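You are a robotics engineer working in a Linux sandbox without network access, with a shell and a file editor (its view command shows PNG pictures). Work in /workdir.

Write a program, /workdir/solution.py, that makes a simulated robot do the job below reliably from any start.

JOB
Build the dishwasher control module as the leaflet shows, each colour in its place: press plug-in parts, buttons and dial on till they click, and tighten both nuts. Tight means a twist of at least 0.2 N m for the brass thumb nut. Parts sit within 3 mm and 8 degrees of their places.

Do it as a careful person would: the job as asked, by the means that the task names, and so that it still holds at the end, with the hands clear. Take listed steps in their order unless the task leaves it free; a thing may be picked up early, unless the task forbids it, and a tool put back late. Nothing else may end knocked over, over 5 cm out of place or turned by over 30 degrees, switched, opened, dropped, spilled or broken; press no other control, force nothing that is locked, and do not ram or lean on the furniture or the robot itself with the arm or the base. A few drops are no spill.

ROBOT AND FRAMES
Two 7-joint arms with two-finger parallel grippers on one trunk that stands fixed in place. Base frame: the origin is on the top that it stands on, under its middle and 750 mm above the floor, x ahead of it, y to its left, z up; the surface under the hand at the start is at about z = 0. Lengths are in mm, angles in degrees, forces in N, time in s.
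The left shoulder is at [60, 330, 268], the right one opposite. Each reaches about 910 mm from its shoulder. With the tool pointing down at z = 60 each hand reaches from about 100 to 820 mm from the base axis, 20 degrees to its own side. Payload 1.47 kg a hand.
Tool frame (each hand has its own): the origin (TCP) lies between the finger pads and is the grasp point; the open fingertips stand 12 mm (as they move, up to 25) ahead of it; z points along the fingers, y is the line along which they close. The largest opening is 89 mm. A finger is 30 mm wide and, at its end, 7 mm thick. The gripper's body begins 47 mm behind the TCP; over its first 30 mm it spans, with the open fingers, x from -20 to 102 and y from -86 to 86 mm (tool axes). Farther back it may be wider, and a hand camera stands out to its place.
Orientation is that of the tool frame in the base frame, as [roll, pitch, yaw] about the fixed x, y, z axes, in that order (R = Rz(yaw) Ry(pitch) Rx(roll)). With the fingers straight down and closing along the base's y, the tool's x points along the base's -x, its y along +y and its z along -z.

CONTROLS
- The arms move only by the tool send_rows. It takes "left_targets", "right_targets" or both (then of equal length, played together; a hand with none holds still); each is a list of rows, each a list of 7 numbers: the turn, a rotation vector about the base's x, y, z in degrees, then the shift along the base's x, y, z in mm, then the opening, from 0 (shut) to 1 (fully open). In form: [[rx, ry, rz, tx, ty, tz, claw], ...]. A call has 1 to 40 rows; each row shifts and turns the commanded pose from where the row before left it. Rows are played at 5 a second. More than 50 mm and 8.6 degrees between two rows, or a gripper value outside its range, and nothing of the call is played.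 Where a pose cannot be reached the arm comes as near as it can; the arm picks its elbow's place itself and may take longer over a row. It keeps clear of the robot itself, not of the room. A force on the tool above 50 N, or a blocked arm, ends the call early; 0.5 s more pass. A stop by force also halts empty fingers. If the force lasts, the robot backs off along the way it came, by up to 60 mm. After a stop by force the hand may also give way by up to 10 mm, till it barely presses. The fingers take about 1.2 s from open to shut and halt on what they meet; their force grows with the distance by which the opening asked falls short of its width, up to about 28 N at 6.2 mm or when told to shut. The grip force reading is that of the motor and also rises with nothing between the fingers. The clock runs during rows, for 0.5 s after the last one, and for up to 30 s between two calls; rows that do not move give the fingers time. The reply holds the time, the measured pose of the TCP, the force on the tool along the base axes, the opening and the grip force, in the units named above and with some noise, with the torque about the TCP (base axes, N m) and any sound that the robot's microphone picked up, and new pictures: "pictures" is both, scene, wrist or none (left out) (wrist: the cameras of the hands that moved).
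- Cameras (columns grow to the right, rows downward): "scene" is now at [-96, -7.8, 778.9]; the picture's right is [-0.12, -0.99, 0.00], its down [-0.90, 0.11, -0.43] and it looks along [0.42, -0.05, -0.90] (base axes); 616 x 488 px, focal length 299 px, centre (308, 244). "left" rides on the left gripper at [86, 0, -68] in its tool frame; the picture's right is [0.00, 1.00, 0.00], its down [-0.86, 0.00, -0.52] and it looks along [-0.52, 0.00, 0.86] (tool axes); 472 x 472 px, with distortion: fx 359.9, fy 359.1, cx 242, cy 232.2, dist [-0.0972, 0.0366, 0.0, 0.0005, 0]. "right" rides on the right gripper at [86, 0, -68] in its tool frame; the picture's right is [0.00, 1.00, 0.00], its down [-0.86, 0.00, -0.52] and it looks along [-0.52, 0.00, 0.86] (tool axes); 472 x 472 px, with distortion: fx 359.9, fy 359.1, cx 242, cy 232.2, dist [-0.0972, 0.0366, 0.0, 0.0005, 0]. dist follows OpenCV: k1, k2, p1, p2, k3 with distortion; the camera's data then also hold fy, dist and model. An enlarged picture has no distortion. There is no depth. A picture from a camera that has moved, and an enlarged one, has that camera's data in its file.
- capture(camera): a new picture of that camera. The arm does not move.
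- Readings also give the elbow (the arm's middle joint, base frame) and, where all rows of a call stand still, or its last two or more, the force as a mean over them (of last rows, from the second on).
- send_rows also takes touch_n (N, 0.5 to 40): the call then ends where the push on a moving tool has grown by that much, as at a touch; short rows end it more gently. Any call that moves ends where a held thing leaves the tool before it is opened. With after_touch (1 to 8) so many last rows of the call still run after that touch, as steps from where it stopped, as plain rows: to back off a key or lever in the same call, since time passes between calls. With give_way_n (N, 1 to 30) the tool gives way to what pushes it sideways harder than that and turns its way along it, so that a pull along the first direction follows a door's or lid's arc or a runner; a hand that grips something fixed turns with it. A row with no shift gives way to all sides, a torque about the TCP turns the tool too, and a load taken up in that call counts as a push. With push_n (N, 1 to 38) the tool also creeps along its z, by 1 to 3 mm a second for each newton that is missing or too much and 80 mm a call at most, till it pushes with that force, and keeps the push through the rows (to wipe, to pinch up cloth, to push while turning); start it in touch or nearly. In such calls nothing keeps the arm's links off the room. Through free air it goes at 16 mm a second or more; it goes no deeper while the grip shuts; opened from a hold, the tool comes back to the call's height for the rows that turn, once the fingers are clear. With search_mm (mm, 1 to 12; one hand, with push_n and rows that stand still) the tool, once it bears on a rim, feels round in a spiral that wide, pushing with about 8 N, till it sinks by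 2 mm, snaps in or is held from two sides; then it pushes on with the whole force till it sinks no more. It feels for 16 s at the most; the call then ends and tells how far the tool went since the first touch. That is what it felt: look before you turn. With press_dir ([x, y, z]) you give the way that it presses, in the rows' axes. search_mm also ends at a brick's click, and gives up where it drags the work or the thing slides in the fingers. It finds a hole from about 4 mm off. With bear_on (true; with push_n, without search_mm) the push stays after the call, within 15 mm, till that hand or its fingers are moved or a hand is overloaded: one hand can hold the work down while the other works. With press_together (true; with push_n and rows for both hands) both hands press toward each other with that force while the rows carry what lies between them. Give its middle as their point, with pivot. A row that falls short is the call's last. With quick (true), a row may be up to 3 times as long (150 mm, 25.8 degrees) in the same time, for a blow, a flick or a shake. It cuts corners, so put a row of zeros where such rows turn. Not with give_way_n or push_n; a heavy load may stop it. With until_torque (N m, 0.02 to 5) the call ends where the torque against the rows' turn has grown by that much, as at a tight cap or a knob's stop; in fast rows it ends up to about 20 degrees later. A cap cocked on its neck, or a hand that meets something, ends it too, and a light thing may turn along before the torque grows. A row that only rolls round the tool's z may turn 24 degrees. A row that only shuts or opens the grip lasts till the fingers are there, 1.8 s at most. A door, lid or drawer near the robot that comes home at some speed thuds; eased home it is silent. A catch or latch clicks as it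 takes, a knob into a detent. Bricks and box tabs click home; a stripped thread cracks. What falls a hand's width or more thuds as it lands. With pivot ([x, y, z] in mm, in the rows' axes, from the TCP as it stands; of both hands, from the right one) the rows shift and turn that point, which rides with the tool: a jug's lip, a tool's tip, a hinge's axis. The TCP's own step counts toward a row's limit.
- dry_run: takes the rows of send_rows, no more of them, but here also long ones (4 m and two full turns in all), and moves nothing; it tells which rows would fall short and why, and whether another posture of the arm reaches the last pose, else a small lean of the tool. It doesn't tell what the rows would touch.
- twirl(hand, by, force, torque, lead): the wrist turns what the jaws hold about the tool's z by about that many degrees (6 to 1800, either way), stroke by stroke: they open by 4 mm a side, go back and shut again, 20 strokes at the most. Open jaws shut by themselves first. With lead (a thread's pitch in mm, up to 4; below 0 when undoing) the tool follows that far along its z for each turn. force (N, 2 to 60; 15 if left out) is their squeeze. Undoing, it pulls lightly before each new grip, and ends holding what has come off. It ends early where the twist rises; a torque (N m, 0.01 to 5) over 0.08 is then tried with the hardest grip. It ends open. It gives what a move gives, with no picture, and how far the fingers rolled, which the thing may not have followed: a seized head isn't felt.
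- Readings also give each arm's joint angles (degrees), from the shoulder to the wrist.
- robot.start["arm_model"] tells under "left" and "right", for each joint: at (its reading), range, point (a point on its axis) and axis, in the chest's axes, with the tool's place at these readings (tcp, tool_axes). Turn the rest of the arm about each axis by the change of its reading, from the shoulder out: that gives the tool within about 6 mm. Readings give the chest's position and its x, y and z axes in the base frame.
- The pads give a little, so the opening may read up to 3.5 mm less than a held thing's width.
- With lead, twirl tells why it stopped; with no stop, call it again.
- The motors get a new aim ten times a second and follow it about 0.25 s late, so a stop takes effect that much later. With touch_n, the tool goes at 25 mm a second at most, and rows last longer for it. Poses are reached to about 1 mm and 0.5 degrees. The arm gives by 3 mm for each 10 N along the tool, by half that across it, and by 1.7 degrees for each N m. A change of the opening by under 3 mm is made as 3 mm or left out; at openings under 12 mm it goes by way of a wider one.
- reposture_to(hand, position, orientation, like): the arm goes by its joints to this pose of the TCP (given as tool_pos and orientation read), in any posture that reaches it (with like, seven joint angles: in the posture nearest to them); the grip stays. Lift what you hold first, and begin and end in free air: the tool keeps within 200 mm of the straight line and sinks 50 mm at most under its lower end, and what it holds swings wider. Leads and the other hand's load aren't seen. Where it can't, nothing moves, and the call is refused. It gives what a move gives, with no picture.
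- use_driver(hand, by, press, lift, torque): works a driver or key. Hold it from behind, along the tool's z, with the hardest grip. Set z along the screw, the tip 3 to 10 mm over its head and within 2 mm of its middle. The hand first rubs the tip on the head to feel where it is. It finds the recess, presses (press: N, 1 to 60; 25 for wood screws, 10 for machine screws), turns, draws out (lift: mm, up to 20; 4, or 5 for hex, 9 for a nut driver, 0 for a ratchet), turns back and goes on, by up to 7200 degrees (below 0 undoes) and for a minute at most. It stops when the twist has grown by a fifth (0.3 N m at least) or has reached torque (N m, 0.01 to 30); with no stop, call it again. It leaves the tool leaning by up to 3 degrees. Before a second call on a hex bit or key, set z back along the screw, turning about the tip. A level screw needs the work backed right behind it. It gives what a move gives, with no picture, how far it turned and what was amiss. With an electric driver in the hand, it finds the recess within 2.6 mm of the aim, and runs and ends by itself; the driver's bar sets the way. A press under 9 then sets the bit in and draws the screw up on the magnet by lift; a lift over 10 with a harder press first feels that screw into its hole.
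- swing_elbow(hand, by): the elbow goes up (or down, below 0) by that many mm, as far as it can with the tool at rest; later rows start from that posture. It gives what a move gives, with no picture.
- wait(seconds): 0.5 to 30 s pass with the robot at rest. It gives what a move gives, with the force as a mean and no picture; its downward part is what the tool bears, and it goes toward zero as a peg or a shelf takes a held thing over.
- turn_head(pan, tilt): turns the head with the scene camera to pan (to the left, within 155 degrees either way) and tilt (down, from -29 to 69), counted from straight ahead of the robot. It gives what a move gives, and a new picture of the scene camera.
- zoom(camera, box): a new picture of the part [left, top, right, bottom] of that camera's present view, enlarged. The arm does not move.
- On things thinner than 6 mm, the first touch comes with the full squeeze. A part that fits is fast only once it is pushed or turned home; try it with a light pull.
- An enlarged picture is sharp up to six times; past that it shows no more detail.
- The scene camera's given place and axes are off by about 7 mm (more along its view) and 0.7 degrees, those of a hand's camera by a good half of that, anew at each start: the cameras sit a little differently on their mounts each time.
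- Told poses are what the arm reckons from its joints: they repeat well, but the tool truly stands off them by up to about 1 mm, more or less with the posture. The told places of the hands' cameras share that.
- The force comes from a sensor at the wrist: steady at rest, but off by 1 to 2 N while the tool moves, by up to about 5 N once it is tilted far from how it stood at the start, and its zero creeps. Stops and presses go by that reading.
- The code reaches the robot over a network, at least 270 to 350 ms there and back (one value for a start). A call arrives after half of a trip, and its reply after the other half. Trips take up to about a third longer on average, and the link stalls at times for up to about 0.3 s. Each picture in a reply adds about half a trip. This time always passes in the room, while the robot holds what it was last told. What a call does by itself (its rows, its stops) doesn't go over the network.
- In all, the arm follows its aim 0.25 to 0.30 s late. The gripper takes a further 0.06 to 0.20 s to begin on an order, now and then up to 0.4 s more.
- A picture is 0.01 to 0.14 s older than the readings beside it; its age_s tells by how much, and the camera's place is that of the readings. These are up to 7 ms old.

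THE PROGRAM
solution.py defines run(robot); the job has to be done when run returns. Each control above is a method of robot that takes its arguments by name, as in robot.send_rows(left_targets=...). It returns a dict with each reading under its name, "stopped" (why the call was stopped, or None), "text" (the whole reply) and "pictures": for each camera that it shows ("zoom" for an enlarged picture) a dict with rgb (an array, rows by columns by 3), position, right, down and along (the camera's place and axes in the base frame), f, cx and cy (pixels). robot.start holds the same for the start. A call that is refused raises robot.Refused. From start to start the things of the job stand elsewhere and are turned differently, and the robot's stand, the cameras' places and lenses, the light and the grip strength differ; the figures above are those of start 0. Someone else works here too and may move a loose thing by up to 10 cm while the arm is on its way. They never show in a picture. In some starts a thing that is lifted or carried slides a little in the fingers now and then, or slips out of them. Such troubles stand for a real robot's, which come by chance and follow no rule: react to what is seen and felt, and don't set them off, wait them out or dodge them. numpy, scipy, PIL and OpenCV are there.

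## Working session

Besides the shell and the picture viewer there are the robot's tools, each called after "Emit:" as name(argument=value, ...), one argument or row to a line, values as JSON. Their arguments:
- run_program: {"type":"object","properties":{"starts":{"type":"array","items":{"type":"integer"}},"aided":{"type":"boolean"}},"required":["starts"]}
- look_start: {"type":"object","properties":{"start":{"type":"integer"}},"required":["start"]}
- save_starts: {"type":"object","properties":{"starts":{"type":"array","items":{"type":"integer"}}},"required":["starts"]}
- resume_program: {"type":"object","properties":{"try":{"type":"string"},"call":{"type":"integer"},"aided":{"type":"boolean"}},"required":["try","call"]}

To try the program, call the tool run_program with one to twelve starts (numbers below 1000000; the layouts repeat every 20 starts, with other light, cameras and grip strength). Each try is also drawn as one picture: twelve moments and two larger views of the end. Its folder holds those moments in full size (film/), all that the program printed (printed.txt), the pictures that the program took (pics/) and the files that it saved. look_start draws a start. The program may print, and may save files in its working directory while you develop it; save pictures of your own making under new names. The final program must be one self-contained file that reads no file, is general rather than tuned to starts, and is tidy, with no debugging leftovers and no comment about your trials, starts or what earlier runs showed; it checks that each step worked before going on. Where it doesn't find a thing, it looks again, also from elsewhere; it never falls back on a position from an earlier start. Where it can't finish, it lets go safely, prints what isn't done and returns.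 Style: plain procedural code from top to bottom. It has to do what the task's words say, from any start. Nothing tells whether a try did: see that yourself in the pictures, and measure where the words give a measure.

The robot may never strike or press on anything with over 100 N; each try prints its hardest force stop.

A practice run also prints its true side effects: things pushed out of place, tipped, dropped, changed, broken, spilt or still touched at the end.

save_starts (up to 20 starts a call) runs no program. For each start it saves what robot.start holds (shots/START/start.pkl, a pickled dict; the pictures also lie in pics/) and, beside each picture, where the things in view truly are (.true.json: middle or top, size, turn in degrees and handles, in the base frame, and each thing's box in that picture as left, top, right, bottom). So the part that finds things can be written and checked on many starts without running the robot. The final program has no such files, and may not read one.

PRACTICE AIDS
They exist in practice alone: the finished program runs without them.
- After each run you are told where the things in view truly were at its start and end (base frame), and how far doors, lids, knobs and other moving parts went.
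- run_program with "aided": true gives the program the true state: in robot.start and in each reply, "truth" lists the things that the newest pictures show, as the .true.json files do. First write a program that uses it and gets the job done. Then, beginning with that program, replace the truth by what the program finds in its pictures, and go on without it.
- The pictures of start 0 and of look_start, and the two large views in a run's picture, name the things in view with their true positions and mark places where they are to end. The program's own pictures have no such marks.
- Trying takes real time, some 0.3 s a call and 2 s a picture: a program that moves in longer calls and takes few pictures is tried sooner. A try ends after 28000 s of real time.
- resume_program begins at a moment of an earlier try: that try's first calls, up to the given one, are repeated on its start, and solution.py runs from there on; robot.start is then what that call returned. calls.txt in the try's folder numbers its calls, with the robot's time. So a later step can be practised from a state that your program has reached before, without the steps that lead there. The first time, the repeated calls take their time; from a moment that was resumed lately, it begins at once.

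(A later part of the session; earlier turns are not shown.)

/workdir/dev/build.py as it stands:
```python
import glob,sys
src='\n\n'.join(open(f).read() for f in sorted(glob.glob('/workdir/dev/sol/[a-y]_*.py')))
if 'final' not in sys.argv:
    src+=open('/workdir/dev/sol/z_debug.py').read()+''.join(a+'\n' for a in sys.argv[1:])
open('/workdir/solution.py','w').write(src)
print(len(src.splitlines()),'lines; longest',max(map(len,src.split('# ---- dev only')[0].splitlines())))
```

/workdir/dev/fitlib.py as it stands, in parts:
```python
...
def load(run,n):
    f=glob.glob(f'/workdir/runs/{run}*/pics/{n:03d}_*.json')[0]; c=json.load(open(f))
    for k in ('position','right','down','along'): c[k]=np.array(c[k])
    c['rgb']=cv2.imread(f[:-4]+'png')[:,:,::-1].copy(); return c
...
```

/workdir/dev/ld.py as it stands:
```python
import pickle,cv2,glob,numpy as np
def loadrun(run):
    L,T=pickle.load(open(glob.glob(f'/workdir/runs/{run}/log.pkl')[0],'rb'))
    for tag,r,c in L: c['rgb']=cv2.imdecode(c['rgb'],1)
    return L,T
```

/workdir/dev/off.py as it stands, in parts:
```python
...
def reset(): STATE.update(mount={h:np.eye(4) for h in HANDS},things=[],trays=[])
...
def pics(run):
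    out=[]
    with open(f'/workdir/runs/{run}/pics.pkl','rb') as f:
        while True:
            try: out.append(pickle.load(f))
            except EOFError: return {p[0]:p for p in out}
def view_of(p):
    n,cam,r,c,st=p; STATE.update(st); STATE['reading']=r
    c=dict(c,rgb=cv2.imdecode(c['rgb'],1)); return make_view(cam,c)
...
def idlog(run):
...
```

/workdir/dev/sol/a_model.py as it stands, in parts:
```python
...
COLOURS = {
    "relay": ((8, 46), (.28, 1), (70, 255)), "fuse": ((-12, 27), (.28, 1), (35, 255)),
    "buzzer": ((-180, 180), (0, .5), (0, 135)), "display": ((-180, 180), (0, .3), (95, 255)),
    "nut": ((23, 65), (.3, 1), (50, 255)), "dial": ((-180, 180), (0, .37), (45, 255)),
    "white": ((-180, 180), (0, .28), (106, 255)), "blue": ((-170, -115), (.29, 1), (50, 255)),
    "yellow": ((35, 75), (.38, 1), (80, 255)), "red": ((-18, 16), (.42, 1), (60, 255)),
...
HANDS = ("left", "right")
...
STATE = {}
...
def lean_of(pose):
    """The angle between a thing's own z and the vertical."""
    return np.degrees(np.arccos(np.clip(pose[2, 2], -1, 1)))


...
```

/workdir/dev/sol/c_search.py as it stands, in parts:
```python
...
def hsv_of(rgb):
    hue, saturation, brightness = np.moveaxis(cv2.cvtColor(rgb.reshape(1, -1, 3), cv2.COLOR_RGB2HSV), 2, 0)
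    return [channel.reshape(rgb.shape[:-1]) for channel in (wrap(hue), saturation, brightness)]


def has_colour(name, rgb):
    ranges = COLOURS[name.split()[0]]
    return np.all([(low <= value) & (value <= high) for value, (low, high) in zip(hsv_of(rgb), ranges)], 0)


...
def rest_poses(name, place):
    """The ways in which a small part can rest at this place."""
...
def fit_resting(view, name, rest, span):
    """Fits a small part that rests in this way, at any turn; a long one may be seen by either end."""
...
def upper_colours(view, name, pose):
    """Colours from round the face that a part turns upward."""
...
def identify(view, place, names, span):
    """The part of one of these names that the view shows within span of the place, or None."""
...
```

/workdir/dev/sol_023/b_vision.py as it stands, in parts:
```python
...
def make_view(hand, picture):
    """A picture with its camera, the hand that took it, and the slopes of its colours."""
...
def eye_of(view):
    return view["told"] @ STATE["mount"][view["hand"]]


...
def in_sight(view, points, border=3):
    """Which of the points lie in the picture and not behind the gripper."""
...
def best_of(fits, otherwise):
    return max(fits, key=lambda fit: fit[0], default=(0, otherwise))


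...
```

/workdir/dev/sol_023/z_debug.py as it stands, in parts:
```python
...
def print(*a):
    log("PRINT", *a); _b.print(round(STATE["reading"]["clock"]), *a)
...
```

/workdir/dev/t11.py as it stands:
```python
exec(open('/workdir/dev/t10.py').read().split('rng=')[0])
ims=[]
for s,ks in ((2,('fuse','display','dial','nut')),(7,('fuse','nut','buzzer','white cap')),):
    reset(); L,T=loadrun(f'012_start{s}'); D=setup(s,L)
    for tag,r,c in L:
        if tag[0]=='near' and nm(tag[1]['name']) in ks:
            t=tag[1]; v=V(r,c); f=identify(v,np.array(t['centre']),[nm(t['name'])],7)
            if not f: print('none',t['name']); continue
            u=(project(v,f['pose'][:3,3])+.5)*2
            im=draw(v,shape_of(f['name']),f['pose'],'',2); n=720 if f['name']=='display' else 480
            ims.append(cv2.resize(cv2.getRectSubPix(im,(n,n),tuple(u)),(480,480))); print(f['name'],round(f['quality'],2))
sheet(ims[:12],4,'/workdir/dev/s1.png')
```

```bash
cd /workdir; cat dev/sol/h_fit.py dev/sol/i_run.py
```

```text
# ---------------------------------------------------------------------------------------------
# Fitting
# ---------------------------------------------------------------------------------------------

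TIGHT_TORQUE = .3
SEAT_ROOM = 190
LONGEST_SLIDE = 42


def add_to_unit(step):
    """Counts the step as done, and its thing as a piece of the unit."""
    x, y, z = (inverse(STATE["unit"]) @ seat_of(step))[:3, 3]
    solids = [(a + x, b + y, width, depth, low + z, high + z, rounded)
              for a, b, width, depth, low, high, rounded in spec_of(step[0])["solids"]]
    STATE["built"] = dict(size=STATE["built"]["size"], solids=STATE["built"]["solids"] + solids)
    STATE["steps"].pop(0)


def seat_room(unit, steps):
    """How far the seats of these steps keep from the arms' columns."""
    seats = carry(unit, [step[1:] for step in steps])
    return min(np.hypot(*(seats - shoulder_of(hand)).T[:2]).min() for hand in HANDS)


def roomier_place():
    """A free place, close to where the unit stood at first, that gives its seats more room; or None."""
    unit, room, options = STATE["unit"], room_maps(STATE["unit"]), []
    foot = block_points((-140, -80, 5), (140, 80, 5), 8)
    for distance, way, angle in product((14, 28, LONGEST_SLIDE), range(0, 360, 15), (0, -8, 8, -16, 16)):
        place = shift(*distance * turn("z", way)[:3, 0]) @ STATE["homes"]["unit"] @ turn("z", angle)
        space = seat_room(place, STATE["steps"])
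        if space > seat_room(unit, STATE["steps"]) + 8 and crowding(room, carry(place, foot)) < 10:
            options.append((min(space, SEAT_ROOM + 15) - distance / 10 - abs(angle) / 4, place))
    return best_of(options, None)[1]


def slide_unit(place):
    """Slides the unit along the bench by the grip of the board or the fascia, whichever is on top."""
    top = [step for step in STEPS if not is_small(step[0]) and step not in STATE["steps"]][-1]
    grips = [dict(grip, gap=4) for grip in grips_on(dict(name=top[0], pose=seat_of(top)), "move")]
    grip = dict(cost=BARRED)
    for hand in HANDS:
        grip = cheapest(hand, grips, room_maps(STATE["unit"]), grip)
    if grip["cost"] >= BARRED:
        raise Setback("the housing can't be reached")
    hand, hold = grip["hand"], inverse(grip["tool"]) @ STATE["unit"]
    measure_unit(hand, azimuth_of(grip["tool"]))
    grip["tool"] = STATE["unit"] @ inverse(hold)
    travel(hand, raised(grip["tool"], HOVER), grip["joints"])
    STATE["stale"] = True
    if close_on(grip) and abs(opening_of(hand) - grip["width"]) < 3:
        glide(hand, place @ inverse(hold), 2, touch_n=28)
        STATE["unit"] = laid_flat(tool_pose(hand) @ hold, 0)
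    set_jaws(hand, grip["width"] + 2 * grip["gap"])
    lift(hand, HOVER)


def explain_shift(view, expected, pose):
    """Along the line of sight, puts a part at the expected height or, if that leaves it too far out, below."""
    axes = view["tool"][:3, :3]
    offset, sight = (pose - expected)[:3, 3] @ axes, (pose - eye_of(view))[:3, 3] @ axes
    level, slid = offset - sight * offset[2] / sight[2], offset - sight * offset[0] / sight[0]
    return shift(*axes @ (slid if level[0] > 1.4 else level)) @ expected


def check_hold(view):
    """Measures how the load sits in the fingers: it may have slid down, and a large one may have swung."""
    load, tool = STATE["load"], view["tool"]
    shape, expected, axes = shape_of(load["name"]), tool @ load["hold"], tool[:3, :3]
    if is_small(load["name"]):
        fits = [refine(view, shape, raised(expected, -slide), (1, .3, .2, 0, 0, 0), axes) for slide in range(0, 9, 2)]
        fits = [(quality, explain_shift(view, expected, pose)) for quality, pose in fits]
    else:
        fits = [refine(view, shape, expected, (1, .3, .2, 1, 1, 1), axes)]
        guesses = [nudged(expected, np.r_[0, 0, 0, 0, swing, 0], axes) for swing in range(-20, 21, 4)]
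        fits += [refine(view, shape, start, (2, .3, 2, 1, 8, 1), axes)
                 for start in likely_placings(view, shape, guesses, 9, 1, axes.T[::2])[:5]]
    quality, pose = best_of([(fits[0][0] + .03, fits[0][1]), *fits[1:]], expected)
    if quality > .35:
        load["hold"] = inverse(tool) @ pose
    if not alike(tool @ load["hold"], expected, 20, 15):
        raise Setback(f"the {load['name']} has swung in the fingers")


def check_seat(view, step):
    """Measures where the unit stands by the surroundings of a seat."""
    name, x, y, _ = step
    nearby = [solid for solid in STATE["built"]["solids"]
              if abs(solid[0] - x) < solid[2] / 2 + 70 and abs(solid[1] - y) < solid[3] / 2 + 70]
    width, depth, height = spec_of(name)["size"]
    along, _, ahead = STATE["load"]["hold"][:3, 3]
    view["screens"].append(box(along, 0, width + 2, depth + 2, ahead - height / 2 - 1, ahead + height / 2 + 1))
    shape = make_shape([(a - x, b - y, *rest) for a, b, *rest in nearby], 2)
    quality, pose = fit_flat(view, shape, STATE["unit"] @ shift(x, y, 0), 6, (-1.5, 0, 1.5), slack=(9, 9, 0, 0, 0, 1))
    if quality < .33:
        STATE["stale"] = True
        raise Setback("the housing isn't where it was")
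    STATE["unit"] = pose @ shift(-x, -y, 0)


def carry_to_seat(step):
    """Takes the load to above its seat; gives the turn at which it is to go in."""
    load = STATE["load"]
    plan = plan_seating(load["hand"], step, load["hold"], load["width"], room_maps())
    if plan["cost"] >= BARRED:
        raise Setback(f"the seat of the {step[0]} can't be reached")
    travel(load["hand"], raised(plan["tool"], HOVER), plan["joints"])
    return plan["angle"]


def seated_tool(step, angle):
    return seat_of(step) @ turn("z", angle) @ inverse(STATE["load"]["hold"])


def height_over(hand, tool):
    return tool_pose(hand)[2, 3] - tool[2, 3]


def feel_down(hand, radius):
    """Presses down lightly while going round in small circles and turning a little to and fro."""
    phases = np.linspace(0, 2 * np.pi, 31)
    radii = radius * np.minimum(np.minimum(phases, phases[::-1]), 1)
    path = np.zeros((len(phases), 6))
    path[:, 2:5] = radii[:, None] * np.c_[.4 * np.sin(2 * phases), np.cos(3 * phases), np.sin(3 * phases)]
    play(hand, np.diff(path, axis=0), push_n=5, press_dir=[0, 0, -1])


def lay_in(step):
    """Lowers the board or the fascia over the studs, feeling for them where it catches."""
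    hand = STATE["load"]["hand"]
    carry_to_seat(step)
    check_hold(photograph(hand))
    go(hand, raised(seated_tool(step, 0), 52), 15)
    go(hand, raised(seated_tool(step, 0), 46))
    for radius in (0, 0, 1.2, 2, 2.8, 2.8):
        if radius:
            feel_down(hand, radius)
        glide(hand, raised(seated_tool(step, 0), -4), 1.5, touch_n=5)
        check_hold(photograph(hand))
        if abs(height_over(hand, seated_tool(step, 0))) < 2.5:
            let_go(6)
            add_to_unit(step)
            lift(hand, HOVER)
            return
    STATE["failures"].append((hand, seated_tool(step, 0)))
    glide(hand, raised(seated_tool(step, 0), HOVER), 10)
    raise Setback(f"the {step[0]} didn't go down over the studs")


def start_in(step, leeway):
    """Lowers a small part until it is within the leeway of its seat."""
    hand, angle = STATE["load"]["hand"], carry_to_seat(step)
    for _ in range(3):
        go(hand, raised(seated_tool(step, angle), 32), 25)
        view = close_up(hand, seat_of(step)[:3, 3] + 10 * UP, 110)
        check_hold(view)
        check_seat(view, step)
        tool = seated_tool(step, angle)
        go(hand, raised(tool, 14), 10)
        STATE["clicked"] = False
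        glide(hand, raised(tool, 9), 2.5, touch_n=3) and glide(hand, raised(tool, -5), 1, touch_n=3)
        if height_over(hand, tool) > leeway:
            play(hand, np.zeros((2, 6)), push_n=8 if step[0] == "nut" else 14, search_mm=3)
        if STATE["clicked"] or height_over(hand, tool) <= leeway:
            return
        lift(hand, 20)
    STATE["failures"].append((hand, tool))
    raise Setback(f"the {step[0]} didn't find its seat")


def press_with_fingertips(hand, step):
    """Presses on a part that sits in its seat but hasn't clicked."""
    top = seat_of(step)[:3, 3] + UP * spec_of(step[0])["size"][2] / 2
    tool = shift(*top) @ pointing(azimuth_of(tool_pose(hand))) @ shift(0, 0, -tip_length(0))
    go(hand, raised(tool, 14), 15)
    set_jaws(hand, 0)
    glide(hand, raised(tool, -3), 1, touch_n=3)
    for force in (31, 37, 37):
        if not STATE["clicked"]:
            push(hand, force, 10)


def press_in(step):
    """Presses a plug-in part, a button cap or the dial home until it clicks."""
    hand = STATE["load"]["hand"]
    start_in(step, 3.5)
    for force in (22,) if step in PLUG_INS else (14, 22):
        if not STATE["clicked"]:
            push(hand, force)
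    push(hand, 1, 6)
    let_go(3)
    try:
        if not STATE["clicked"]:
            lift(hand, 25)
            press_with_fingertips(hand, step)
    finally:
        add_to_unit(step)
        if not STATE["clicked"]:
            STATE["faults"].append(f"the {step[0]} is in its place but didn't click")
    lift(hand, HOVER)


def roll(hand, angle, rate, **options):
    """Rolls the tool about its fingers' line; gives how far it went and whether it was stopped."""
    before, count = tool_pose(hand), int(np.ceil(abs(angle) / rate))
    reply = play(hand, [np.r_[before[:3, 2] * angle / count, 0, 0, 0]] * count, **options)
    return angle + wrap(azimuth_of(before) - azimuth_of(tool_pose(hand)) - angle), bool(reply["stopped"])


def regrip_nut(hand, start, sunk):
    """Lets go of a nut, rolls back to the start of the stroke and grips it again, so much lower."""
    set_jaws(hand, PARTS["nut"]["size"][0] + 8)
    back = (azimuth_of(start) - azimuth_of(tool_pose(hand)) + 30) % 360 - 30
    if back > 8:
        roll(hand, -back, 23)
    go(hand, raised(start, -sunk))
    set_jaws(hand, 0)


def twist_on(hand):
    return -np.dot(STATE["reading"][hand + "_wrist_torque"], tool_pose(hand)[:3, 2])


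def screw_on(step):
    """Starts a nut on its stud, runs it down stroke by stroke and tightens it."""
    hand = STATE["load"]["hand"]
    start_in(step, THREAD_LENGTH + 1.3)
    push(hand, 4, 5)
    room, tool = room_maps(), tool_pose(hand)
    wrist = joints_of(hand)[6] * STATE["arms"][hand]["axis"][0][2]
    stroke = max(clear_roll(hand, tool, wrist, 1, room), 24)
    back = min(clear_roll(hand, tool, wrist, -1, room), 168 - stroke)
    tips = step[3] + THREAD_LENGTH + PARTS["nut"]["bare"] + 1
    start = shift(*tool[:2, 3], tips + tip_length(opening_of(hand))) @ pointing(azimuth_of(tool) + back)
    STATE["load"] = None
    add_to_unit(step)
    fault = "a nut is on its stud but isn't tight"
    STATE["faults"].append(fault)
    turns, full = 0, THREAD_LENGTH / THREAD_PITCH
    while turns < full + 4:
        rolled, snug = roll(hand, stroke, 23 if turns + stroke / 360 < full - .7 else 6, until_torque=.12)
        turns, stroke, back = turns + rolled / 360, stroke + back, 0
        regrip_nut(hand, start, min(turns, full) * THREAD_PITCH)
        if snug:
            slack = twist_on(hand)
            rolled, tight = roll(hand, min(stroke, 58), 1.5, until_torque=TIGHT_TORQUE)
            if turns > full - 1.5 and (tight or twist_on(hand) - slack > .8 * TIGHT_TORQUE):
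                roll(hand, 6, 1.5)
                STATE["faults"].remove(fault)
                break
            turns += rolled / 360
            regrip_nut(hand, start, min(turns, full) * THREAD_PITCH)
        play(hand, [(0, 0, 0, 0, 0, -1)])
    set_jaws(hand, PARTS["nut"]["size"][0] + 8)
    lift(hand, HOVER)
# ---------------------------------------------------------------------------------------------
# The job
# ---------------------------------------------------------------------------------------------

ROUNDS_PER_STEP = 16


def begin(robot):
    start = robot.start
    chest = shift(*start["chest position"])
    chest[:3, :3] = np.transpose(start["chest axes"])
    STATE.clear()
    STATE.update(robot=robot, reading=start, arms=start["arm_model"], chest=chest, out=set(HANDS), load=None,
                 claw=dict.fromkeys(HANDS, 1.), mount={hand: np.eye(4) for hand in HANDS}, calibrated=False,
                 unit=None, built=dict(LARGE["housing"]), things=[], trays=[],
                 stale=True, surveys=0, steps=list(STEPS), failures=[], faults=[], clicked=False,
                 homes={}, fallen={}, refusals=[])
    note_clutter(np.array([MAP_PLACES[..., 0] > 400] * len(CLUTTER_LEVELS)))
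    STATE["lens"] = {hand: make_view(hand, start["pictures"][hand]) for hand in HANDS}
    for hand, lens in STATE["lens"].items():
        lens["on_tool"] = inverse(lens["tool"]) @ lens["told"]
        draw_back(hand)


def work_on(step):
    """One round of work on a step: fits its thing, or gets it nearer to where it can be fitted."""
    name = step[0]
    if STATE["load"]:
        set_down()
    if STATE["stale"] or all(thing["name"] != name for thing in STATE["things"]):
        take_stock()
    place = roomier_place() if is_small(name) and seat_room(STATE["unit"], [step]) < SEAT_ROOM else None
    if place is not None:
        slide_unit(place)
        return
    things = [thing for thing in STATE["things"] if thing["name"] == name]
    if not things:
        STATE["things"] = []
        raise Setback(f"the {name} wasn't found")
    strays = [thing for thing in STATE["things"] if is_small(thing["name"]) and thing["name"] in STATE["fallen"]
              and covers_unit(thing) and (is_sure(thing) or thing["name"] in missing_names())]
    thing = min(strays or things, key=lambda thing: (-min(thing.get("quality", 1), SURE), lean_of(thing["pose"])))
    if name in STATE["fallen"] and not is_small(name) and alike(thing["pose"], seat_of(step), 3, 1.5):
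        forget(thing)
        add_to_unit(step)
        return
    STATE["handicaps"] = seating_handicaps(step) if is_small(name) else dict.fromkeys(HANDS, 0)
    if not is_small(name) and not covers_unit(thing):
        grip = plan_next_grip(thing, step)
        measure_unit(grip["hand"], azimuth_of(grip["sequel"]["tool"]))
    grip = hover_over(thing, step)
    take(grip)
    if grip["aim"] != "fit":
        set_down()
    elif not is_small(name):
        lay_in(step)
    elif name == "nut":
        screw_on(step)
    else:
        press_in(step)


def attempt(action, *arguments):
    try:
        action(*arguments)
    except (Setback, STATE["robot"].Refused) as trouble:
        print(f"Setback: {trouble}")


def run(robot):
    begin(robot)
    attempt(clear_the_way, None)
    rounds = Counter()
    while STATE["steps"] and rounds[STATE["steps"][0]] < ROUNDS_PER_STEP:
        rounds[STATE["steps"][0]] += 1
        attempt(work_on, STATE["steps"][0])
    for action in (set_down, set_down, lower_and_let_go):
        if STATE["load"]:
            attempt(action)
    for hand in list(STATE["out"]):
        attempt(park, hand)
    undone = STATE["faults"] + [f"the {step[0]} isn't fitted" for step in STATE["steps"]]
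    print("Not done: " + "; ".join(undone) if undone else "The module is built.")
```

```bash
cd /workdir; cat dev/sol/z_debug.py | head -140; python3 dev/build.py; time OMP_NUM_THREADS=1 timeout 500 python3 dev/mock.py 0 3 2>&1 | tail -8
```

```text
# ---- dev only
import time as _time, pickle as _pickle, builtins as _b, traceback as _tb
np.set_printoptions(precision=1, suppress=True, linewidth=250)
def log(*a):
    with open("log.txt", "a") as f: f.write(f"{STATE.get('reading', {}).get('clock', 0):7.1f} " + " ".join(str(x) for x in a) + "\n")
def print(*a):
    log("PRINT", *a); _b.print(round(STATE["reading"]["clock"]), *a)
def _pt(T): return f"{T[:3, 3]} az{azimuth_of(T):.0f} t{tilt_of(T):.1f}"
def _pp(T): return f"{T[:3, 3]} yaw{heading(T[:3, 0]):.1f} lean{lean_of(T):.1f}"
def _tw(T): return np.r_[T[:3, 3], Rotation.from_matrix(T[:3, :3]).as_rotvec(degrees=True)]
_N = [0]; _PICS = []
_call = call
def call(control, **a):
    _N[0] += 1
    try: r = _call(control, **a)
    except Exception as e:
        _N[0] -= not isinstance(e, Setback)
        log(f"#{_N[0]}", control, "EXC", type(e).__name__, str(e)[:200], {k: np.round(v) for k, v in a.items() if k in ("position", "like")})
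        if isinstance(e, Setback): log("    at", [_pt(tool_pose(h)) for h in STATE["out"]], STATE["reading"].get("stopped"), STATE["reading"].get("heard"))
        raise
    if control == "dry_run":
        _N[0] -= 1; log("    dry", "NO" if "no clear" in r["text"] else "ok"); return r
    h = a.get("hand") or ("left" if "left_targets" in a else "right" if "right_targets" in a else None)
    if h:
        o = {k: v for k, v in a.items() if k in ("touch_n", "push_n", "search_mm", "until_torque")}
        extra = f"j{np.round(joints_of(h))} like{np.round(a['like'])}" if "like" in a else f"F{r[h + '_force']} Tz{r[h + '_wrist_torque'][2]}"
        log(f"#{_N[0]}", h[0], control[:4], len(a.get(h + "_targets", [])), o or "", _pt(tool_pose(h)), extra, "o", r[h + "_opening"], r.get("heard") or "", "STOP " + r["stopped"][:75] if r["stopped"] else "")
    for c in r.get("pictures", {}).values():
        c = dict(c); c["rgb"] = cv2.imencode(".jpg", c["rgb"], [cv2.IMWRITE_JPEG_QUALITY, 97, cv2.IMWRITE_JPEG_SAMPLING_FACTOR, cv2.IMWRITE_JPEG_SAMPLING_FACTOR_444])[1]
        st = {k: STATE[k] for k in ("mount", "unit", "trays", "load", "steps", "calibrated", "things", "fallen", "built")}; st["built"] = {k: st["built"][k] for k in ("size", "solids")}
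        with open("pics.pkl", "ab") as f: _pickle.dump((_N[0], a["camera"], {k: v for k, v in STATE["reading"].items() if k not in ("pictures", "text", "arm_model")}, c, st), f)
        log(f"#{_N[0]}", control, a["camera"])
    return r
def _spy(name, show):
    f = globals()[name]
    def g(*a, **k):
        t = _time.process_time(); r = f(*a, **k); s = show(r, *a, **k)
        if s: log("   ", name, s, f"({_time.process_time() - t:.1f}s)")
        return r
    globals()[name] = g
_spy("identify", lambda r, v, p, *a: f"{np.round(p[:2])} -> " + (f"{r['name']} q{r['quality']:.2f} {_pp(r['pose'])}" if r else "None"))
_spy("surety", lambda r, n, v, q, p: f"{n} {q:.2f} {r:.2f} {_pp(p)}")
_spy("find_large", lambda r, n, v: f"{n} " + (_pp(r) if r is not None else "None"))
_spy("calibrate", lambda r, h, *a: f"{h} q{r[0]:.2f} {_pp(r[1])} mount {_tw(STATE['mount'][h])}")
_spy("plan_grip", lambda r, t, *a: f"{t['name']} cost {r['cost']:.1f} " + (f"{r['hand']} {r['aim']} gap{r['gap']} {_pt(r['tool'])}" if "hand" in r else ""))
_spy("plan_setting_down", lambda r, l: f"cost {r['cost']:.1f} " + (_pt(r["tool"]) if "hand" in r else ""))
_spy("measure_unit", lambda r, *a: _pp(STATE["unit"]))
_spy("add_to_unit", lambda r, s: f"DONE {s} clicked {STATE['clicked']}")
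_spy("seated_tool", lambda r, *a: _pt(r))
_spy("fit_from_two_sides", lambda r, v, o, n, p: f"{n} q{r[0]:.2f} {_pp(r[1])}")
_spy("find_on_unit", lambda r, n: f"{n} " + str([(round(t["quality"], 2), _pp(t["pose"])) for t in STATE["things"] if t["name"] == n and covers_unit(t)]))
_spy("take_stock", lambda r: f"missing {missing_names()} doubtful {[(t['name'], t['pose'][:3, 3]) for t in STATE['things'] if not is_sure(t)]}")
_Q = []
_fit_flat = fit_flat
def fit_flat(*a, **k):
    r = _fit_flat(*a, **k); _Q.append(r[0]); return r
_refine = refine; _R = []
def refine(*a, **k):
    r = _refine(*a, **k); _R.append(r); return r
_check_hold = check_hold
def check_hold(view):
    _R.clear(); old = STATE["load"]["hold"]
    try: _check_hold(view)
    finally:
        d = lambda p: _tw(inverse(view["tool"]) @ p @ inverse(old) @ shift(*old[:3, 3])) - np.r_[old[:3, 3], 0, 0, 0]
        s = best_of(_R[1:], _R[0][1]); log("    check_hold", STATE["load"]["name"], f"q{_R[0][0]:.2f}", d(_R[0][1]), f"slid q{s[0]:.2f}", d(s[1]))
_check_seat = check_seat
def check_seat(view, step):
    old = seat_of(step)
    try: _check_seat(view, step)
    finally: log("    check_seat", step[0], f"q{_Q[-1]:.2f}", _tw(inverse(old) @ seat_of(step))[[0, 1, 5]])
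_spy("look_again", lambda r, h, t, e: None if is_small(t["name"]) else f"{t['name']} q{_Q[-1]:.2f} {_pp(t['pose'])}")
_work_on = work_on
def work_on(step):
    log("== ROUND", step)
    if step[0] == STOP_AT or STATE["reading"]["clock"] > CAP: raise KeyboardInterrupt
    _work_on(step)
_run = run
STOP_AT = None; CAP = 3200
def run(robot):
    try: _run(robot)
    except KeyboardInterrupt: pass
    except Exception: log(_tb.format_exc()); _b.print(_tb.format_exc()[-600:])
DROP = False; _DROPPED = set()
_begin = begin
def begin(robot):
    _begin(robot)
    if DROP:
        rng = np.random.default_rng(int(abs(sum(robot.start["left_joint angles"])) * 1000))
        plug, late = [PLUG_INS[k] for k in rng.permutation(10)], [(NUTS + KNOBS)[k] for k in rng.permutation(7)]
        STATE["steps"] = [STEPS[0], *plug, STEPS[11], *late] if rng.random() < .55 else [STEPS[0], STEPS[11], *late, *plug]
_carry_to_seat = carry_to_seat
def carry_to_seat(step):
    r = _carry_to_seat(step)
    if DROP and is_small(step[0]) and step not in _DROPPED:
        _DROPPED.add(step); h = STATE["load"]["hand"]; log("TEST DROP", step)
        set_jaws(h, STATE["load"]["width"] + 8); set_jaws(h, 0)
    return r
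_spy("slide_unit", lambda r, p: f"goal {_pp(p)} now {_pp(STATE['unit'])}")
SHORT = False
_begin3 = begin
def begin(robot):
    _begin3(robot)
    if SHORT: STATE["steps"] = [STEPS[0], PLUG_INS[8], STEPS[11], NUTS[1], KNOBS[4]]
_carry3 = carry_to_seat; _rng = np.random.default_rng()
def carry_to_seat(step):
    r = _carry3(step)
    if SHORT and not is_small(step[0]):
        a, d, y = _rng.uniform(0, 6.28), _rng.uniform(1.0, 1.8), _rng.uniform(-.5, .5); log("TEST OFFSET", step[0], round(d * np.cos(a), 1), round(d * np.sin(a), 1), round(y, 2))
        STATE["unit"] = shift(d * np.cos(a), d * np.sin(a), 0) @ STATE["unit"] @ turn("z", y)
    return r
_add3 = add_to_unit
def add_to_unit(step):
    _add3(step)
    if SHORT and step[0] == "fascia": STATE["steps"][0] = min(NUTS, key=lambda s: seat_room(STATE["unit"], [s]))
_roll3 = roll
def roll(hand, angle, rate, **o):
    slack = twist_on(hand); r = _roll3(hand, angle, rate, **o)
    if SHORT and o.get("until_torque") == TIGHT_TORQUE and r[1]:
        a0, out = azimuth_of(tool_pose(hand)), [round(r[0], 1), round(twist_on(hand) - slack, 2)]
        for k in range(14):
            play(hand, [np.r_[tool_pose(hand)[:3, 2] * 1.5, 0, 0, 0], np.zeros(6), np.zeros(6)]); t = twist_on(hand) - slack
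            out.append((round(float(wrap(a0 - azimuth_of(tool_pose(hand)))), 1), round(float(t), 2)))
            if t > .33: break
        log("TEST CURVE", out)
    return r
RESUME = None
_begin2 = begin
def begin(robot):
    if RESUME is None: return _begin2(robot)
    import base64, zlib
    d = _pickle.loads(zlib.decompress(base64.b64decode(RESUME)))
    STATE.update(robot=robot, reading=robot.start, stale=False, surveys=1, failures=[], faults=[], clicked=False, homes={}, refusals=[])
    STATE.update(d); STATE["claw"] = {h: 0. if STATE["load"] and STATE["load"]["hand"] == h else min(1., opening_of(h) / 88.7) for h in HANDS}
    for l in STATE["lens"].values(): l["rgb"] = np.zeros((472, 472, 3))
    note_clutter(np.array([MAP_PLACES[..., 0] > 460] * 3))
_spy("draw_back", lambda r, h: h)
2231 lines; longest 119
   fascia right fit c2 gap8 [ 266. -455.   62.] az90 t-0 [ -31.  -44.   -0.  167.    0.   57. -121.]
   nut right move c28 gap5 [ 419. -231.   30.] az179 t-15 [  17.  -15.   -1.  159.  -12.   23. -152.]
      down c1 [ 371. -200.   36.] az180 t-15 [  26.  -24.   -1.  164.  -15.   27. -143.]
   nut right [234.  22.  78.] [168, 12] [  64.    1.   -0.  144.    0.   35. -143.]
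   nut right [ 222. -194.   78.] [168, 0] [  40.  -42.    0.  178.    0.   43. -149.]
   red cap right move c29 gap5 [ 457. -435.   27.] az17 t0 [-15.  -1.   0. 139.   0.  42. -32.]
      down c2 [ 380. -219.   33.] az90 t0 [ 19. -15.   0. 153.   0.  43. -71.]
{'rows': 341, 'repost': 98, 'z300': 10, 'z250': 17, 'z200': 10, 'z100': 50, 'z150': 11} 0 48
real	1m17.713s
user	1m17.126s
sys	0m0.396s
```

Emit:
save_starts(
  starts=[2000,2001,2002,2003,2004,2005,2006,2007,2008,2009,2010,2011,2012,2013,2014,2015,2016,2017,2018,2019],
)

```text
shots/2000: start.pkl, pics/000_scene.true.json, pics/000_right.true.json, pics/000_left.true.json
shots/2001: start.pkl, pics/000_scene.true.json, pics/000_right.true.json, pics/000_left.true.json
shots/2002: start.pkl, pics/000_scene.true.json, pics/000_right.true.json, pics/000_left.true.json
shots/2003: start.pkl, pics/000_scene.true.json, pics/000_right.true.json, pics/000_left.true.json
shots/2004: start.pkl, pics/000_scene.true.json, pics/000_right.true.json, pics/000_left.true.json
shots/2005: start.pkl, pics/000_scene.true.json, pics/000_right.true.json, pics/000_left.true.json
shots/2006: start.pkl, pics/000_scene.true.json, pics/000_right.true.json, pics/000_left.true.json
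shots/2007: start.pkl, pics/000_scene.true.json, pics/000_right.true.json, pics/000_left.true.json
shots/2008: start.pkl, pics/000_scene.true.json, pics/000_right.true.json, pics/000_left.true.json
shots/2009: start.pkl, pics/000_scene.true.json, pics/000_right.true.json, pics/000_left.true.json
shots/2010: start.pkl, pics/000_scene.true.json, pics/000_right.true.json, pics/000_left.true.json
shots/2011: start.pkl, pics/000_scene.true.json, pics/000_right.true.json, pics/000_left.true.json
shots/2012: start.pkl, pics/000_scene.true.json, pics/000_right.true.json, pics/000_left.true.json
shots/2013: start.pkl, pics/000_scene.true.json, pics/000_right.true.json, pics/000_left.true.json
shots/2014: start.pkl, pics/000_scene.true.json, pics/000_right.true.json, pics/000_left.true.json
shots/2015: start.pkl, pics/000_scene.true.json, pics/000_right.true.json, pics/000_left.true.json
shots/2016: start.pkl, pics/000_scene.true.json, pics/000_right.true.json, pics/000_left.true.json
shots/2017: start.pkl, pics/000_scene.true.json, pics/000_right.true.json, pics/000_left.true.json
shots/2018: start.pkl, pics/000_scene.true.json, pics/000_right.true.json, pics/000_left.true.json
shots/2019: start.pkl, pics/000_scene.true.json, pics/000_right.true.json, pics/000_left.true.json
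```

```bash
cd /workdir; ls shots | tr '\n' ' '; cat dev/off.py | head -60
```

```text
0 1 10 11 12 13 14 15 16 17 18 19 2 2000 2001 2002 2003 2004 2005 2006 2007 2008 2009 2010 2011 2012 2013 2014 2015 2016 2017 2018 2019 3 4 5 6 7 8 9 import sys,glob,time,pickle; sys.path.insert(0,'/workdir/dev')
for f in sorted(glob.glob('/workdir/dev/sol/[a-y]_*.py')): exec(compile(open(f).read(),f,'exec'))
from ld import loadrun; from sheet import sheet
np.set_printoptions(precision=2,suppress=True,linewidth=200)
def reset(): STATE.update(mount={h:np.eye(4) for h in HANDS},things=[],trays=[])
def V(r,c):
    STATE['reading']=r
    h=min(HANDS,key=lambda h:np.linalg.norm(np.array(r[h+'_tool_pos'])-c['position']))
    return make_view(h,c)
def draw(v,shape,pose,txt='',k=1):
    im=cv2.resize(v['rgb'][:,:,::-1].astype(np.uint8),None,fx=k,fy=k); P,_=visible_edges(v,shape,pose)
    for u,w in (project(v,carry(pose,P))+.5)*k-.5: cv2.circle(im,(int(u*16),int(w*16)),18,(255,0,255),-1,cv2.LINE_AA,4)
    cv2.putText(im,txt,(5,24),0,.8,(0,0,255),2); return im
def tw(T): return np.r_[T[:3,3],Rotation.from_matrix(T[:3,:3]).as_rotvec(degrees=True)]
ALL=sorted({n for n,*_ in PLUG_INS+NUTS+KNOBS})
def setup(s,L,fast=True):
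    M=pickle.load(open('/workdir/dev/mounts.pkl','rb')); STATE['mount']=M[s]
    import os
    f=f'/workdir/dev/cache/{s}.pkl'; os.makedirs('/workdir/dev/cache',exist_ok=True)
    if not os.path.exists(f):
        vs=[V(r,c) for tag,r,c in L if tag=='survey']; D={}
        D['trays']=[fit_large('tray',vs,g,3)[1] for sc,g in rough_places('tray',vs) if sc>.45]
        for n in ('housing','board','fascia'):
            D[n]=max(((sc*q,p) for sc,g in rough_places(n,vs) for q,p in [fit_large(n,vs,shift(0,0,8*(n!='housing'))@g,12)]),key=lambda e:e[0])[1]
        pickle.dump(D,open(f,'wb'))
    D=pickle.load(open(f,'rb')); STATE['trays']=D['trays']; return D
def pics(run):
    out=[]
    with open(f'/workdir/runs/{run}/pics.pkl','rb') as f:
        while True:
            try: out.append(pickle.load(f))
            except EOFError: return {p[0]:p for p in out}
def view_of(p):
    n,cam,r,c,st=p; STATE.update(st); STATE['reading']=r
    c=dict(c,rgb=cv2.imdecode(c['rgb'],1)); return make_view(cam,c)
def plain(v,txt='',size=None):
    im=v['rgb'][:,:,::-1].astype(np.uint8).copy(); cv2.putText(im,txt,(5,30),0,1,(0,0,255),2)
    return cv2.resize(im,(size,size),interpolation=cv2.INTER_AREA) if size else im
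def grid(ims,cols,size=300,out='/workdir/dev/s1.png'):
    ims=[cv2.resize(i,(size,size),interpolation=cv2.INTER_AREA) for i in ims]; ims+=[0*ims[0]]*(-len(ims)%cols)
    cv2.imwrite(out,np.vstack([np.hstack(ims[k:k+cols]) for k in range(0,len(ims),cols)]))
def idlog(run):
    import re; out=[]; n=None
    for l in open(f'/workdir/runs/{run}/log.txt'):
        m=re.search(r'#(\d+) zoom',l)
        if m: n=int(m[1])
        m=re.search(r'identify \[([^]]*)\] -> (.*) \(',l)
        if m: out.append((n,np.array(m[1].split(),float),m[2]))
    return out
```

```bash
cd /workdir; python3 -c "
import json
d=json.load(open('shots/2000/pics/000_right.true.json'))
print(type(d), len(d))
for t in (d if isinstance(d,list) else d.get('things',d))[:8]: print(str(t)[:300])
"; ls shots/2000/pics
```

```text
<class 'dict'> 2
{'name': 'control housing', 'centre': [261.0, -117.0, 30.0], 'size': [280.0, 160.0, 59.0], 'yaw': 144.0, 'tilt': 0, 'foot_top_z': [0.0, 59.0]}
{'name': 'green circuit board', 'centre': [251.0, 290.0, 30.0], 'size': [240.0, 120.0, 43.0], 'yaw': -90.0, 'tilt': 0, 'foot_top_z': [8.0, 51.0]}
{'name': 'control fascia', 'centre': [276.0, -477.0, 29.0], 'size': [264.0, 144.0, 42.0], 'yaw': -88.0, 'tilt': 0, 'foot_top_z': [8.0, 50.0]}
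{'name': 'plug-in relay', 'centre': [421.0, 462.0, 8.0], 'size': [20.0, 16.0, 22.0], 'yaw': 74.0, 'tilt': 90, 'foot_top_z': [0.0, 16.0]}
{'name': 'plug-in relay', 'centre': [349.0, 342.0, 19.0], 'size': [20.0, 16.0, 22.0], 'yaw': -90.0, 'tilt': 0, 'foot_top_z': [8.0, 30.0]}
{'name': 'plug-in relay', 'centre': [349.0, 290.0, 19.0], 'size': [20.0, 16.0, 22.0], 'yaw': -90.0, 'tilt': 0, 'foot_top_z': [8.0, 30.0]}
{'name': 'timer display', 'centre': [364.0, 474.0, 11.0], 'size': [46.0, 20.0, 22.0], 'yaw': -47.0, 'tilt': 0, 'foot_top_z': [0.0, 22.0]}
{'name': 'board buzzer', 'centre': [397.0, 320.0, 17.0], 'size': [18.0, 18.0, 17.0], 'yaw': -90.0, 'tilt': 0, 'foot_top_z': [8.0, 25.0]}
000_left.json
000_left.png
000_left.true.json
000_right.json
000_right.png
000_right.true.json
000_scene.json
000_scene.png
000_scene.true.json
```

```bash
cd /workdir; python3 -c "
import json
d=json.load(open('shots/2000/pics/000_right.true.json'))
print(list(d))
for k in d:
    v=d[k]
    print(k, str(v)[:200])
print([t['name'] for t in d['things']])
"; python3 -c "
import json
d=json.load(open('/workdir/shots/2000/pics/000_right.true.json'))
k=[k for k in d if k!='things'][0]; print(d[k])"
```

```text
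['time_s', 'things']
time_s 0.0
things [{'name': 'control housing', 'centre': [261.0, -117.0, 30.0], 'size': [280.0, 160.0, 59.0], 'yaw': 144.0, 'tilt': 0, 'foot_top_z': [0.0, 59.0]}, {'name': 'green circuit board', 'centre': [251.0, 290.0
['control housing', 'green circuit board', 'control fascia', 'plug-in relay', 'plug-in relay', 'plug-in relay', 'timer display', 'board buzzer', 'white coding plug', 'blue coding plug', 'yellow coding plug', 'brass thumb nut', 'brass thumb nut', 'cycle dial', 'control module leaflet', 'spray bottle trigger']
0.0
```

Emit:
save_starts(
  starts=[2020,2021,2022,2023,2024,2025,2026,2027,2028,2029,2030,2031,2032,2033,2034,2035,2036,2037,2038,2039],
)

```text
shots/2020: start.pkl, pics/000_scene.true.json, pics/000_right.true.json, pics/000_left.true.json
shots/2021: start.pkl, pics/000_scene.true.json, pics/000_right.true.json, pics/000_left.true.json
shots/2022: start.pkl, pics/000_scene.true.json, pics/000_right.true.json, pics/000_left.true.json
shots/2023: start.pkl, pics/000_scene.true.json, pics/000_right.true.json, pics/000_left.true.json
shots/2024: start.pkl, pics/000_scene.true.json, pics/000_right.true.json, pics/000_left.true.json
shots/2025: start.pkl, pics/000_scene.true.json, pics/000_right.true.json, pics/000_left.true.json
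shots/2026: start.pkl, pics/000_scene.true.json, pics/000_right.true.json, pics/000_left.true.json
shots/2027: start.pkl, pics/000_scene.true.json, pics/000_right.true.json, pics/000_left.true.json
shots/2028: start.pkl, pics/000_scene.true.json, pics/000_right.true.json, pics/000_left.true.json
shots/2029: start.pkl, pics/000_scene.true.json, pics/000_right.true.json, pics/000_left.true.json
shots/2030: start.pkl, pics/000_scene.true.json, pics/000_right.true.json, pics/000_left.true.json
shots/2031: start.pkl, pics/000_scene.true.json, pics/000_right.true.json, pics/000_left.true.json
shots/2032: start.pkl, pics/000_scene.true.json, pics/000_right.true.json, pics/000_left.true.json
shots/2033: start.pkl, pics/000_scene.true.json, pics/000_right.true.json, pics/000_left.true.json
shots/2034: start.pkl, pics/000_scene.true.json, pics/000_right.true.json, pics/000_left.true.json
shots/2035: start.pkl, pics/000_scene.true.json, pics/000_right.true.json, pics/000_left.true.json
shots/2036: start.pkl, pics/000_scene.true.json, pics/000_right.true.json, pics/000_left.true.json
shots/2037: start.pkl, pics/000_scene.true.json, pics/000_right.true.json, pics/000_left.true.json
shots/2038: start.pkl, pics/000_scene.true.json, pics/000_right.true.json, pics/000_left.true.json
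shots/2039: start.pkl, pics/000_scene.true.json, pics/000_right.true.json, pics/000_left.true.json
```

```bash
cd /workdir; cat > /tmp/col.py <<'E'
exec(open('/workdir/dev/off.py').read())
import json,os
def nm(n):
    for k in ('relay','display','buzzer','nut','dial','fuse'):
        if k in n: return k
    if 'plug' in n: return n.split()[0]+' plug'
    if 'cap' in n or 'button' in n: return n.split()[0]+' cap'
out=[]
for s in map(int,sys.argv[1:]):
    st=pickle.load(open(f'/workdir/shots/{s}/start.pkl','rb')); reset(); STATE['reading']=st
    for h in HANDS:
        v=make_view(h,st['pictures'][h])
        for t in json.load(open(f'/workdir/shots/{s}/pics/000_{h}.true.json'))['things']:
            n=nm(t['name'])
            if not n or 'centre' not in t: continue
            c=np.array(t['centre'],float)
            if not in_sight(v,c+np.array([[0,0,0],[18,18,0],[-18,18,0],[18,-18,0],[-18,-18,0]]),8).all(): continue
            if np.linalg.norm(eye_of(v)[:3,3]-c)>480: continue
            k=n.split()[-1]; fits=[]
            for r in rest_poses(k,c):
                if (abs(r[2,2])>.7)!=(abs(t.get('tilt',0)-90)>45): continue
                r=r.copy(); r[2,3]+=t['foot_top_z'][0]
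                q,p=fit_resting(v,k,r,7); fits.append((q,p))
            if not fits: continue
            q,p=best_of(fits,None)
            if q<.45: continue
            col=upper_colours(v,k,p); H,S,Vv=[np.median(x) for x in hsv_of(col)]
            out.append((s,h,n,round(q,2),float(H),float(S),float(Vv),float(has_colour(n,col).mean()),t.get('tilt',0)))
pickle.dump(out,open(f'/tmp/col_{sys.argv[1]}.pkl','wb'))
E
export OMP_NUM_THREADS=1; time (python3 /tmp/col.py $(seq 2000 2019) & python3 /tmp/col.py $(seq 0 19); wait)
```

```text
real	0m12.902s
user	0m24.286s
sys	0m0.185s
```

```bash
cd /workdir; export OMP_NUM_THREADS=1; python3 /tmp/col.py $(seq 2020 2039); cat > /tmp/col2.py <<'E'
import pickle,glob,numpy as np
exec(open('/workdir/dev/sol/a_model.py').read())
D=sum([pickle.load(open(f,'rb')) for f in glob.glob('/tmp/col_*.pkl')],[])
for n in sorted({d[2] for d in D}):
    A=np.array([d[4:8] for d in D if d[2]==n]); f=lambda x,p:np.round(np.percentile(x,[0,3,97,100]),p).tolist()
    print(n,len(A),'H',f(A[:,0],0),'S',f(A[:,1],2),'V',f(A[:,2],0),'bad',(A[:,3]<.7).sum(),COLOURS[n.split()[0]])
print([tuple(round(x,2) if isinstance(x,float) else x for x in d) for d in D if d[7]<.7])
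E
python3 /tmp/col2.py
```

```text
blue plug 44 H [-142.0, -142.0, -137.0, -135.0] S [0.44, 0.49, 0.68, 0.7] V [85.0, 102.0, 168.0, 171.0] bad 0 ((-170, -115), (0.29, 1), (50, 255))
buzzer 51 H [-158.0, -51.0, 94.0, 155.0] S [0.04, 0.05, 0.22, 0.24] V [29.0, 30.0, 62.0, 76.0] bad 0 ((-180, 180), (0, 0.5), (0, 135))
display 43 H [-169.0, 17.0, 153.0, 160.0] S [0.0, 0.02, 0.12, 0.14] V [158.0, 171.0, 249.0, 252.0] bad 1 ((-180, 180), (0, 0.3), (95, 255))
fuse 42 H [11.0, 12.0, 24.0, 27.0] S [0.48, 0.48, 0.67, 0.68] V [78.0, 84.0, 128.0, 148.0] bad 3 ((-12, 27), (0.28, 1), (35, 255))
green cap 4 H [126.0, 126.0, 134.0, 134.0] S [0.56, 0.56, 0.63, 0.64] V [102.0, 104.0, 146.0, 147.0] bad 0 ((95, 170), (0.3, 1), (45, 255))
nut 25 H [35.0, 37.0, 42.0, 42.0] S [0.75, 0.75, 0.81, 0.82] V [86.0, 91.0, 136.0, 138.0] bad 0 ((23, 65), (0.3, 1), (50, 255))
relay 118 H [21.0, 22.0, 30.0, 31.0] S [0.18, 0.61, 0.75, 0.77] V [39.0, 156.0, 232.0, 254.0] bad 2 ((8, 46), (0.28, 1), (70, 255))
white cap 3 H [28.0, 29.0, 84.0, 87.0] S [0.03, 0.03, 0.13, 0.14] V [178.0, 178.0, 223.0, 226.0] bad 0 ((-180, 180), (0, 0.28), (106, 255))
white plug 47 H [-171.0, -78.0, 144.0, 161.0] S [0.0, 0.02, 0.14, 0.14] V [151.0, 157.0, 243.0, 255.0] bad 0 ((-180, 180), (0, 0.28), (106, 255))
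yellow plug 50 H [42.0, 43.0, 53.0, 54.0] S [0.63, 0.63, 0.73, 0.74] V [144.0, 153.0, 223.0, 255.0] bad 0 ((35, 75), (0.38, 1), (80, 255))
[(2, 'left', 'fuse', np.float64(0.49), 23.9, 0.62, 100.71, 0.64, 0), (8, 'left', 'fuse', np.float64(0.46), 23.15, 0.55, 115.85, 0.58, 0), (2014, 'left', 'relay', np.float64(0.51), 30.23, 0.18, 39.17, 0.08, 0), (2022, 'left', 'fuse', np.float64(0.46), 27.05, 0.57, 77.9, 0.39, 0), (2027, 'left', 'display', np.float64(0.62), 17.56, 0.06, 170.6, 0.69, 0), (2037, 'left', 'relay', np.float64(0.67), 27.13, 0.71, 205.0, 0.69, 0)]
```

```bash
cd /workdir; ls runs | grep -E "^02[23]" | tr '\n' ' '; cat /tmp/t11.py; ls /tmp/t1*.py
```

```text
022_start40 022_start42 022_start43 022_start44 022_start47 022_start49 022_start51 022_start53 022_start54 022_start55 022_start56 022_start57 023_start41 023_start45 023_start46 023_start48 023_start50 023_start52 023_start58 023_start59 023_start62 023_start63 023_start71 023_start75 exec(open('/workdir/dev/off.py').read())
import os
# replay all survey close-ups of some runs with the new identify, and list the changes
for run in sys.argv[1:]:
    P=pics(run); I=idlog(run); n=0; t0=time.time(); ch=0
    for k,pl,t in I[:int(os.environ.get('N',70))]:
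        v=view_of(P[k]); r=identify(v,pl,loose_names(),8); n+=1
        new=f"{r['name']} q{r['quality']:.2f} {r['pose'][:3,3].round()} lean{lean_of(r['pose']):.0f}" if r else 'None'
        if new.split(' q')[0]!=t.split(' q')[0]: print(run[-2:],k,pl,t[:45],'=>',new)
    print(run,n,round(time.time()-t0))
/tmp/t1.py
/tmp/t10.py
/tmp/t11.py
/tmp/t12.py
```

```bash
cd /workdir; cat > /tmp/t13.py <<'E'
exec(open('/workdir/dev/off.py').read())
import os
out=[]
for run in sys.argv[2:]:
    P=pics(run); I=idlog(run); cnt=Counter()
    for k,pl,t in I:
        n=t.split(' q')[0]
        if n=='None' or float(t.split(' q')[1][:4])<.6: continue
        v=view_of(P[k]); key=(n,v['hand']); cnt[key]+=1
        if cnt[key]>2: continue
        r=identify(v,pl,[n],8)
        if not r: print('lost',run,k,t[:40]); continue
        col=upper_colours(v,n,r['pose']); H,S,Vv=[np.median(x) for x in hsv_of(col)]
        out.append((run,v['hand'],n,round(r['quality'],2),float(H),float(S),float(Vv),float(has_colour(n,col).mean()),round(lean_of(r['pose']))))
pickle.dump(out,open(f'/tmp/zc_{sys.argv[1]}.pkl','wb'))
E
export OMP_NUM_THREADS=1; time (python3 /tmp/t13.py a $(ls runs | grep ^022) & python3 /tmp/t13.py b $(ls runs | grep ^023); wait); sed 's/col_/zc_/; s/d\[7\]<.7/d[7]<.85/' /tmp/col2.py > /tmp/col3.py; python3 /tmp/col3.py | sed 's/np.float64//g'
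```

```text
blue cap 46 H [-144.0, -144.0, -140.0, -140.0] S [0.58, 0.58, 0.71, 0.71] V [129.0, 131.0, 213.0, 220.0] bad 0 ((-170, -115), (0.29, 1), (50, 255))
blue plug 51 H [-145.0, -145.0, -140.0, -139.0] S [0.47, 0.56, 0.73, 0.75] V [131.0, 139.0, 194.0, 221.0] bad 0 ((-170, -115), (0.29, 1), (50, 255))
buzzer 46 H [0.0, 11.0, 90.0, 133.0] S [0.0, 0.02, 0.2, 0.23] V [35.0, 42.0, 80.0, 86.0] bad 0 ((-180, 180), (0, 0.5), (0, 135))
dial 45 H [30.0, 30.0, 132.0, 170.0] S [0.03, 0.04, 0.22, 0.24] V [94.0, 106.0, 196.0, 207.0] bad 0 ((-180, 180), (0, 0.37), (45, 255))
display 47 H [14.0, 16.0, 152.0, 156.0] S [0.01, 0.01, 0.13, 0.14] V [197.0, 203.0, 250.0, 255.0] bad 0 ((-180, 180), (0, 0.3), (95, 255))
fuse 53 H [11.0, 12.0, 15.0, 16.0] S [0.48, 0.51, 0.68, 0.69] V [96.0, 110.0, 155.0, 164.0] bad 0 ((-12, 27), (0.28, 1), (35, 255))
green cap 46 H [122.0, 124.0, 137.0, 138.0] S [0.52, 0.52, 0.64, 0.65] V [95.0, 104.0, 168.0, 179.0] bad 0 ((95, 170), (0.3, 1), (45, 255))
nut 47 H [36.0, 36.0, 44.0, 51.0] S [0.62, 0.69, 0.8, 0.81] V [105.0, 107.0, 200.0, 210.0] bad 0 ((23, 65), (0.3, 1), (50, 255))
red cap 46 H [1.0, 2.0, 4.0, 4.0] S [0.64, 0.68, 0.81, 0.82] V [139.0, 146.0, 211.0, 219.0] bad 0 ((-18, 16), (0.42, 1), (60, 255))
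relay 56 H [24.0, 24.0, 32.0, 33.0] S [0.59, 0.61, 0.81, 0.82] V [172.0, 173.0, 252.0, 254.0] bad 0 ((8, 46), (0.28, 1), (70, 255))
white cap 42 H [-156.0, -107.0, 166.0, 171.0] S [0.01, 0.02, 0.17, 0.19] V [130.0, 151.0, 234.0, 249.0] bad 0 ((-180, 180), (0, 0.28), (106, 255))
white plug 50 H [18.0, 19.0, 156.0, 170.0] S [0.01, 0.01, 0.12, 0.14] V [187.0, 189.0, 251.0, 254.0] bad 0 ((-180, 180), (0, 0.28), (106, 255))
yellow plug 48 H [45.0, 46.0, 55.0, 55.0] S [0.6, 0.63, 0.77, 0.77] V [180.0, 181.0, 241.0, 255.0] bad 0 ((35, 75), (0.38, 1), (80, 255))
[('023_start45', 'left', 'white cap', (0.64), 39.32, 0.17, 130.0, 0.75, 66)]
real	1m9.537s
user	2m15.219s
sys	0m0.859s
```

```bash
cd /workdir; sed -i 's/(0, .5), (0, 135))/(0, .5), (0, 126))/; s/"fuse": ((-12, 27)/"fuse": ((-12, 30)/' dev/sol/a_model.py; python3 - <<'E'
import pickle,glob,numpy as np,collections
D=sum([pickle.load(open(f,'rb')) for f in glob.glob('/tmp/col_*.pkl')],[])
med={n:np.median([d[4:7] for d in D if d[2]==n],0) for n in {d[2] for d in D}}
R=collections.defaultdict(list)
for d in D:
    if d[2] in('relay','yellow plug','blue plug','white plug','display'): R[d[0],d[1]].append((d[6]/med[d[2]][2], d[4]-med[d[2]][0] if d[2] in('relay','yellow plug') else np.nan))
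L=sorted((round(np.median([a for a,b in v]),2),k,len(v)) for k,v in R.items() if len(v)>1)
print(L[:6]); print(L[-6:])
E
```

```text
[(np.float64(0.85), (2034, 'left'), 3), (np.float64(0.86), (2001, 'left'), 4), (np.float64(0.87), (2022, 'left'), 6), (np.float64(0.89), (2016, 'left'), 2), (np.float64(0.89), (2038, 'left'), 6), (np.float64(0.9), (2018, 'left'), 7)]
[(np.float64(1.13), (2025, 'left'), 5), (np.float64(1.14), (9, 'left'), 5), (np.float64(1.18), (2028, 'left'), 7), (np.float64(1.21), (15, 'left'), 3), (np.float64(1.21), (2003, 'left'), 5), (np.float64(1.3), (3, 'left'), 6)]
```

```bash
cd /workdir; rm -rf dev/sol_024; cp -r dev/sol dev/sol_024; python3 dev/build.py "STOP_AT='relay'"
```

```text
2232 lines; longest 119
```

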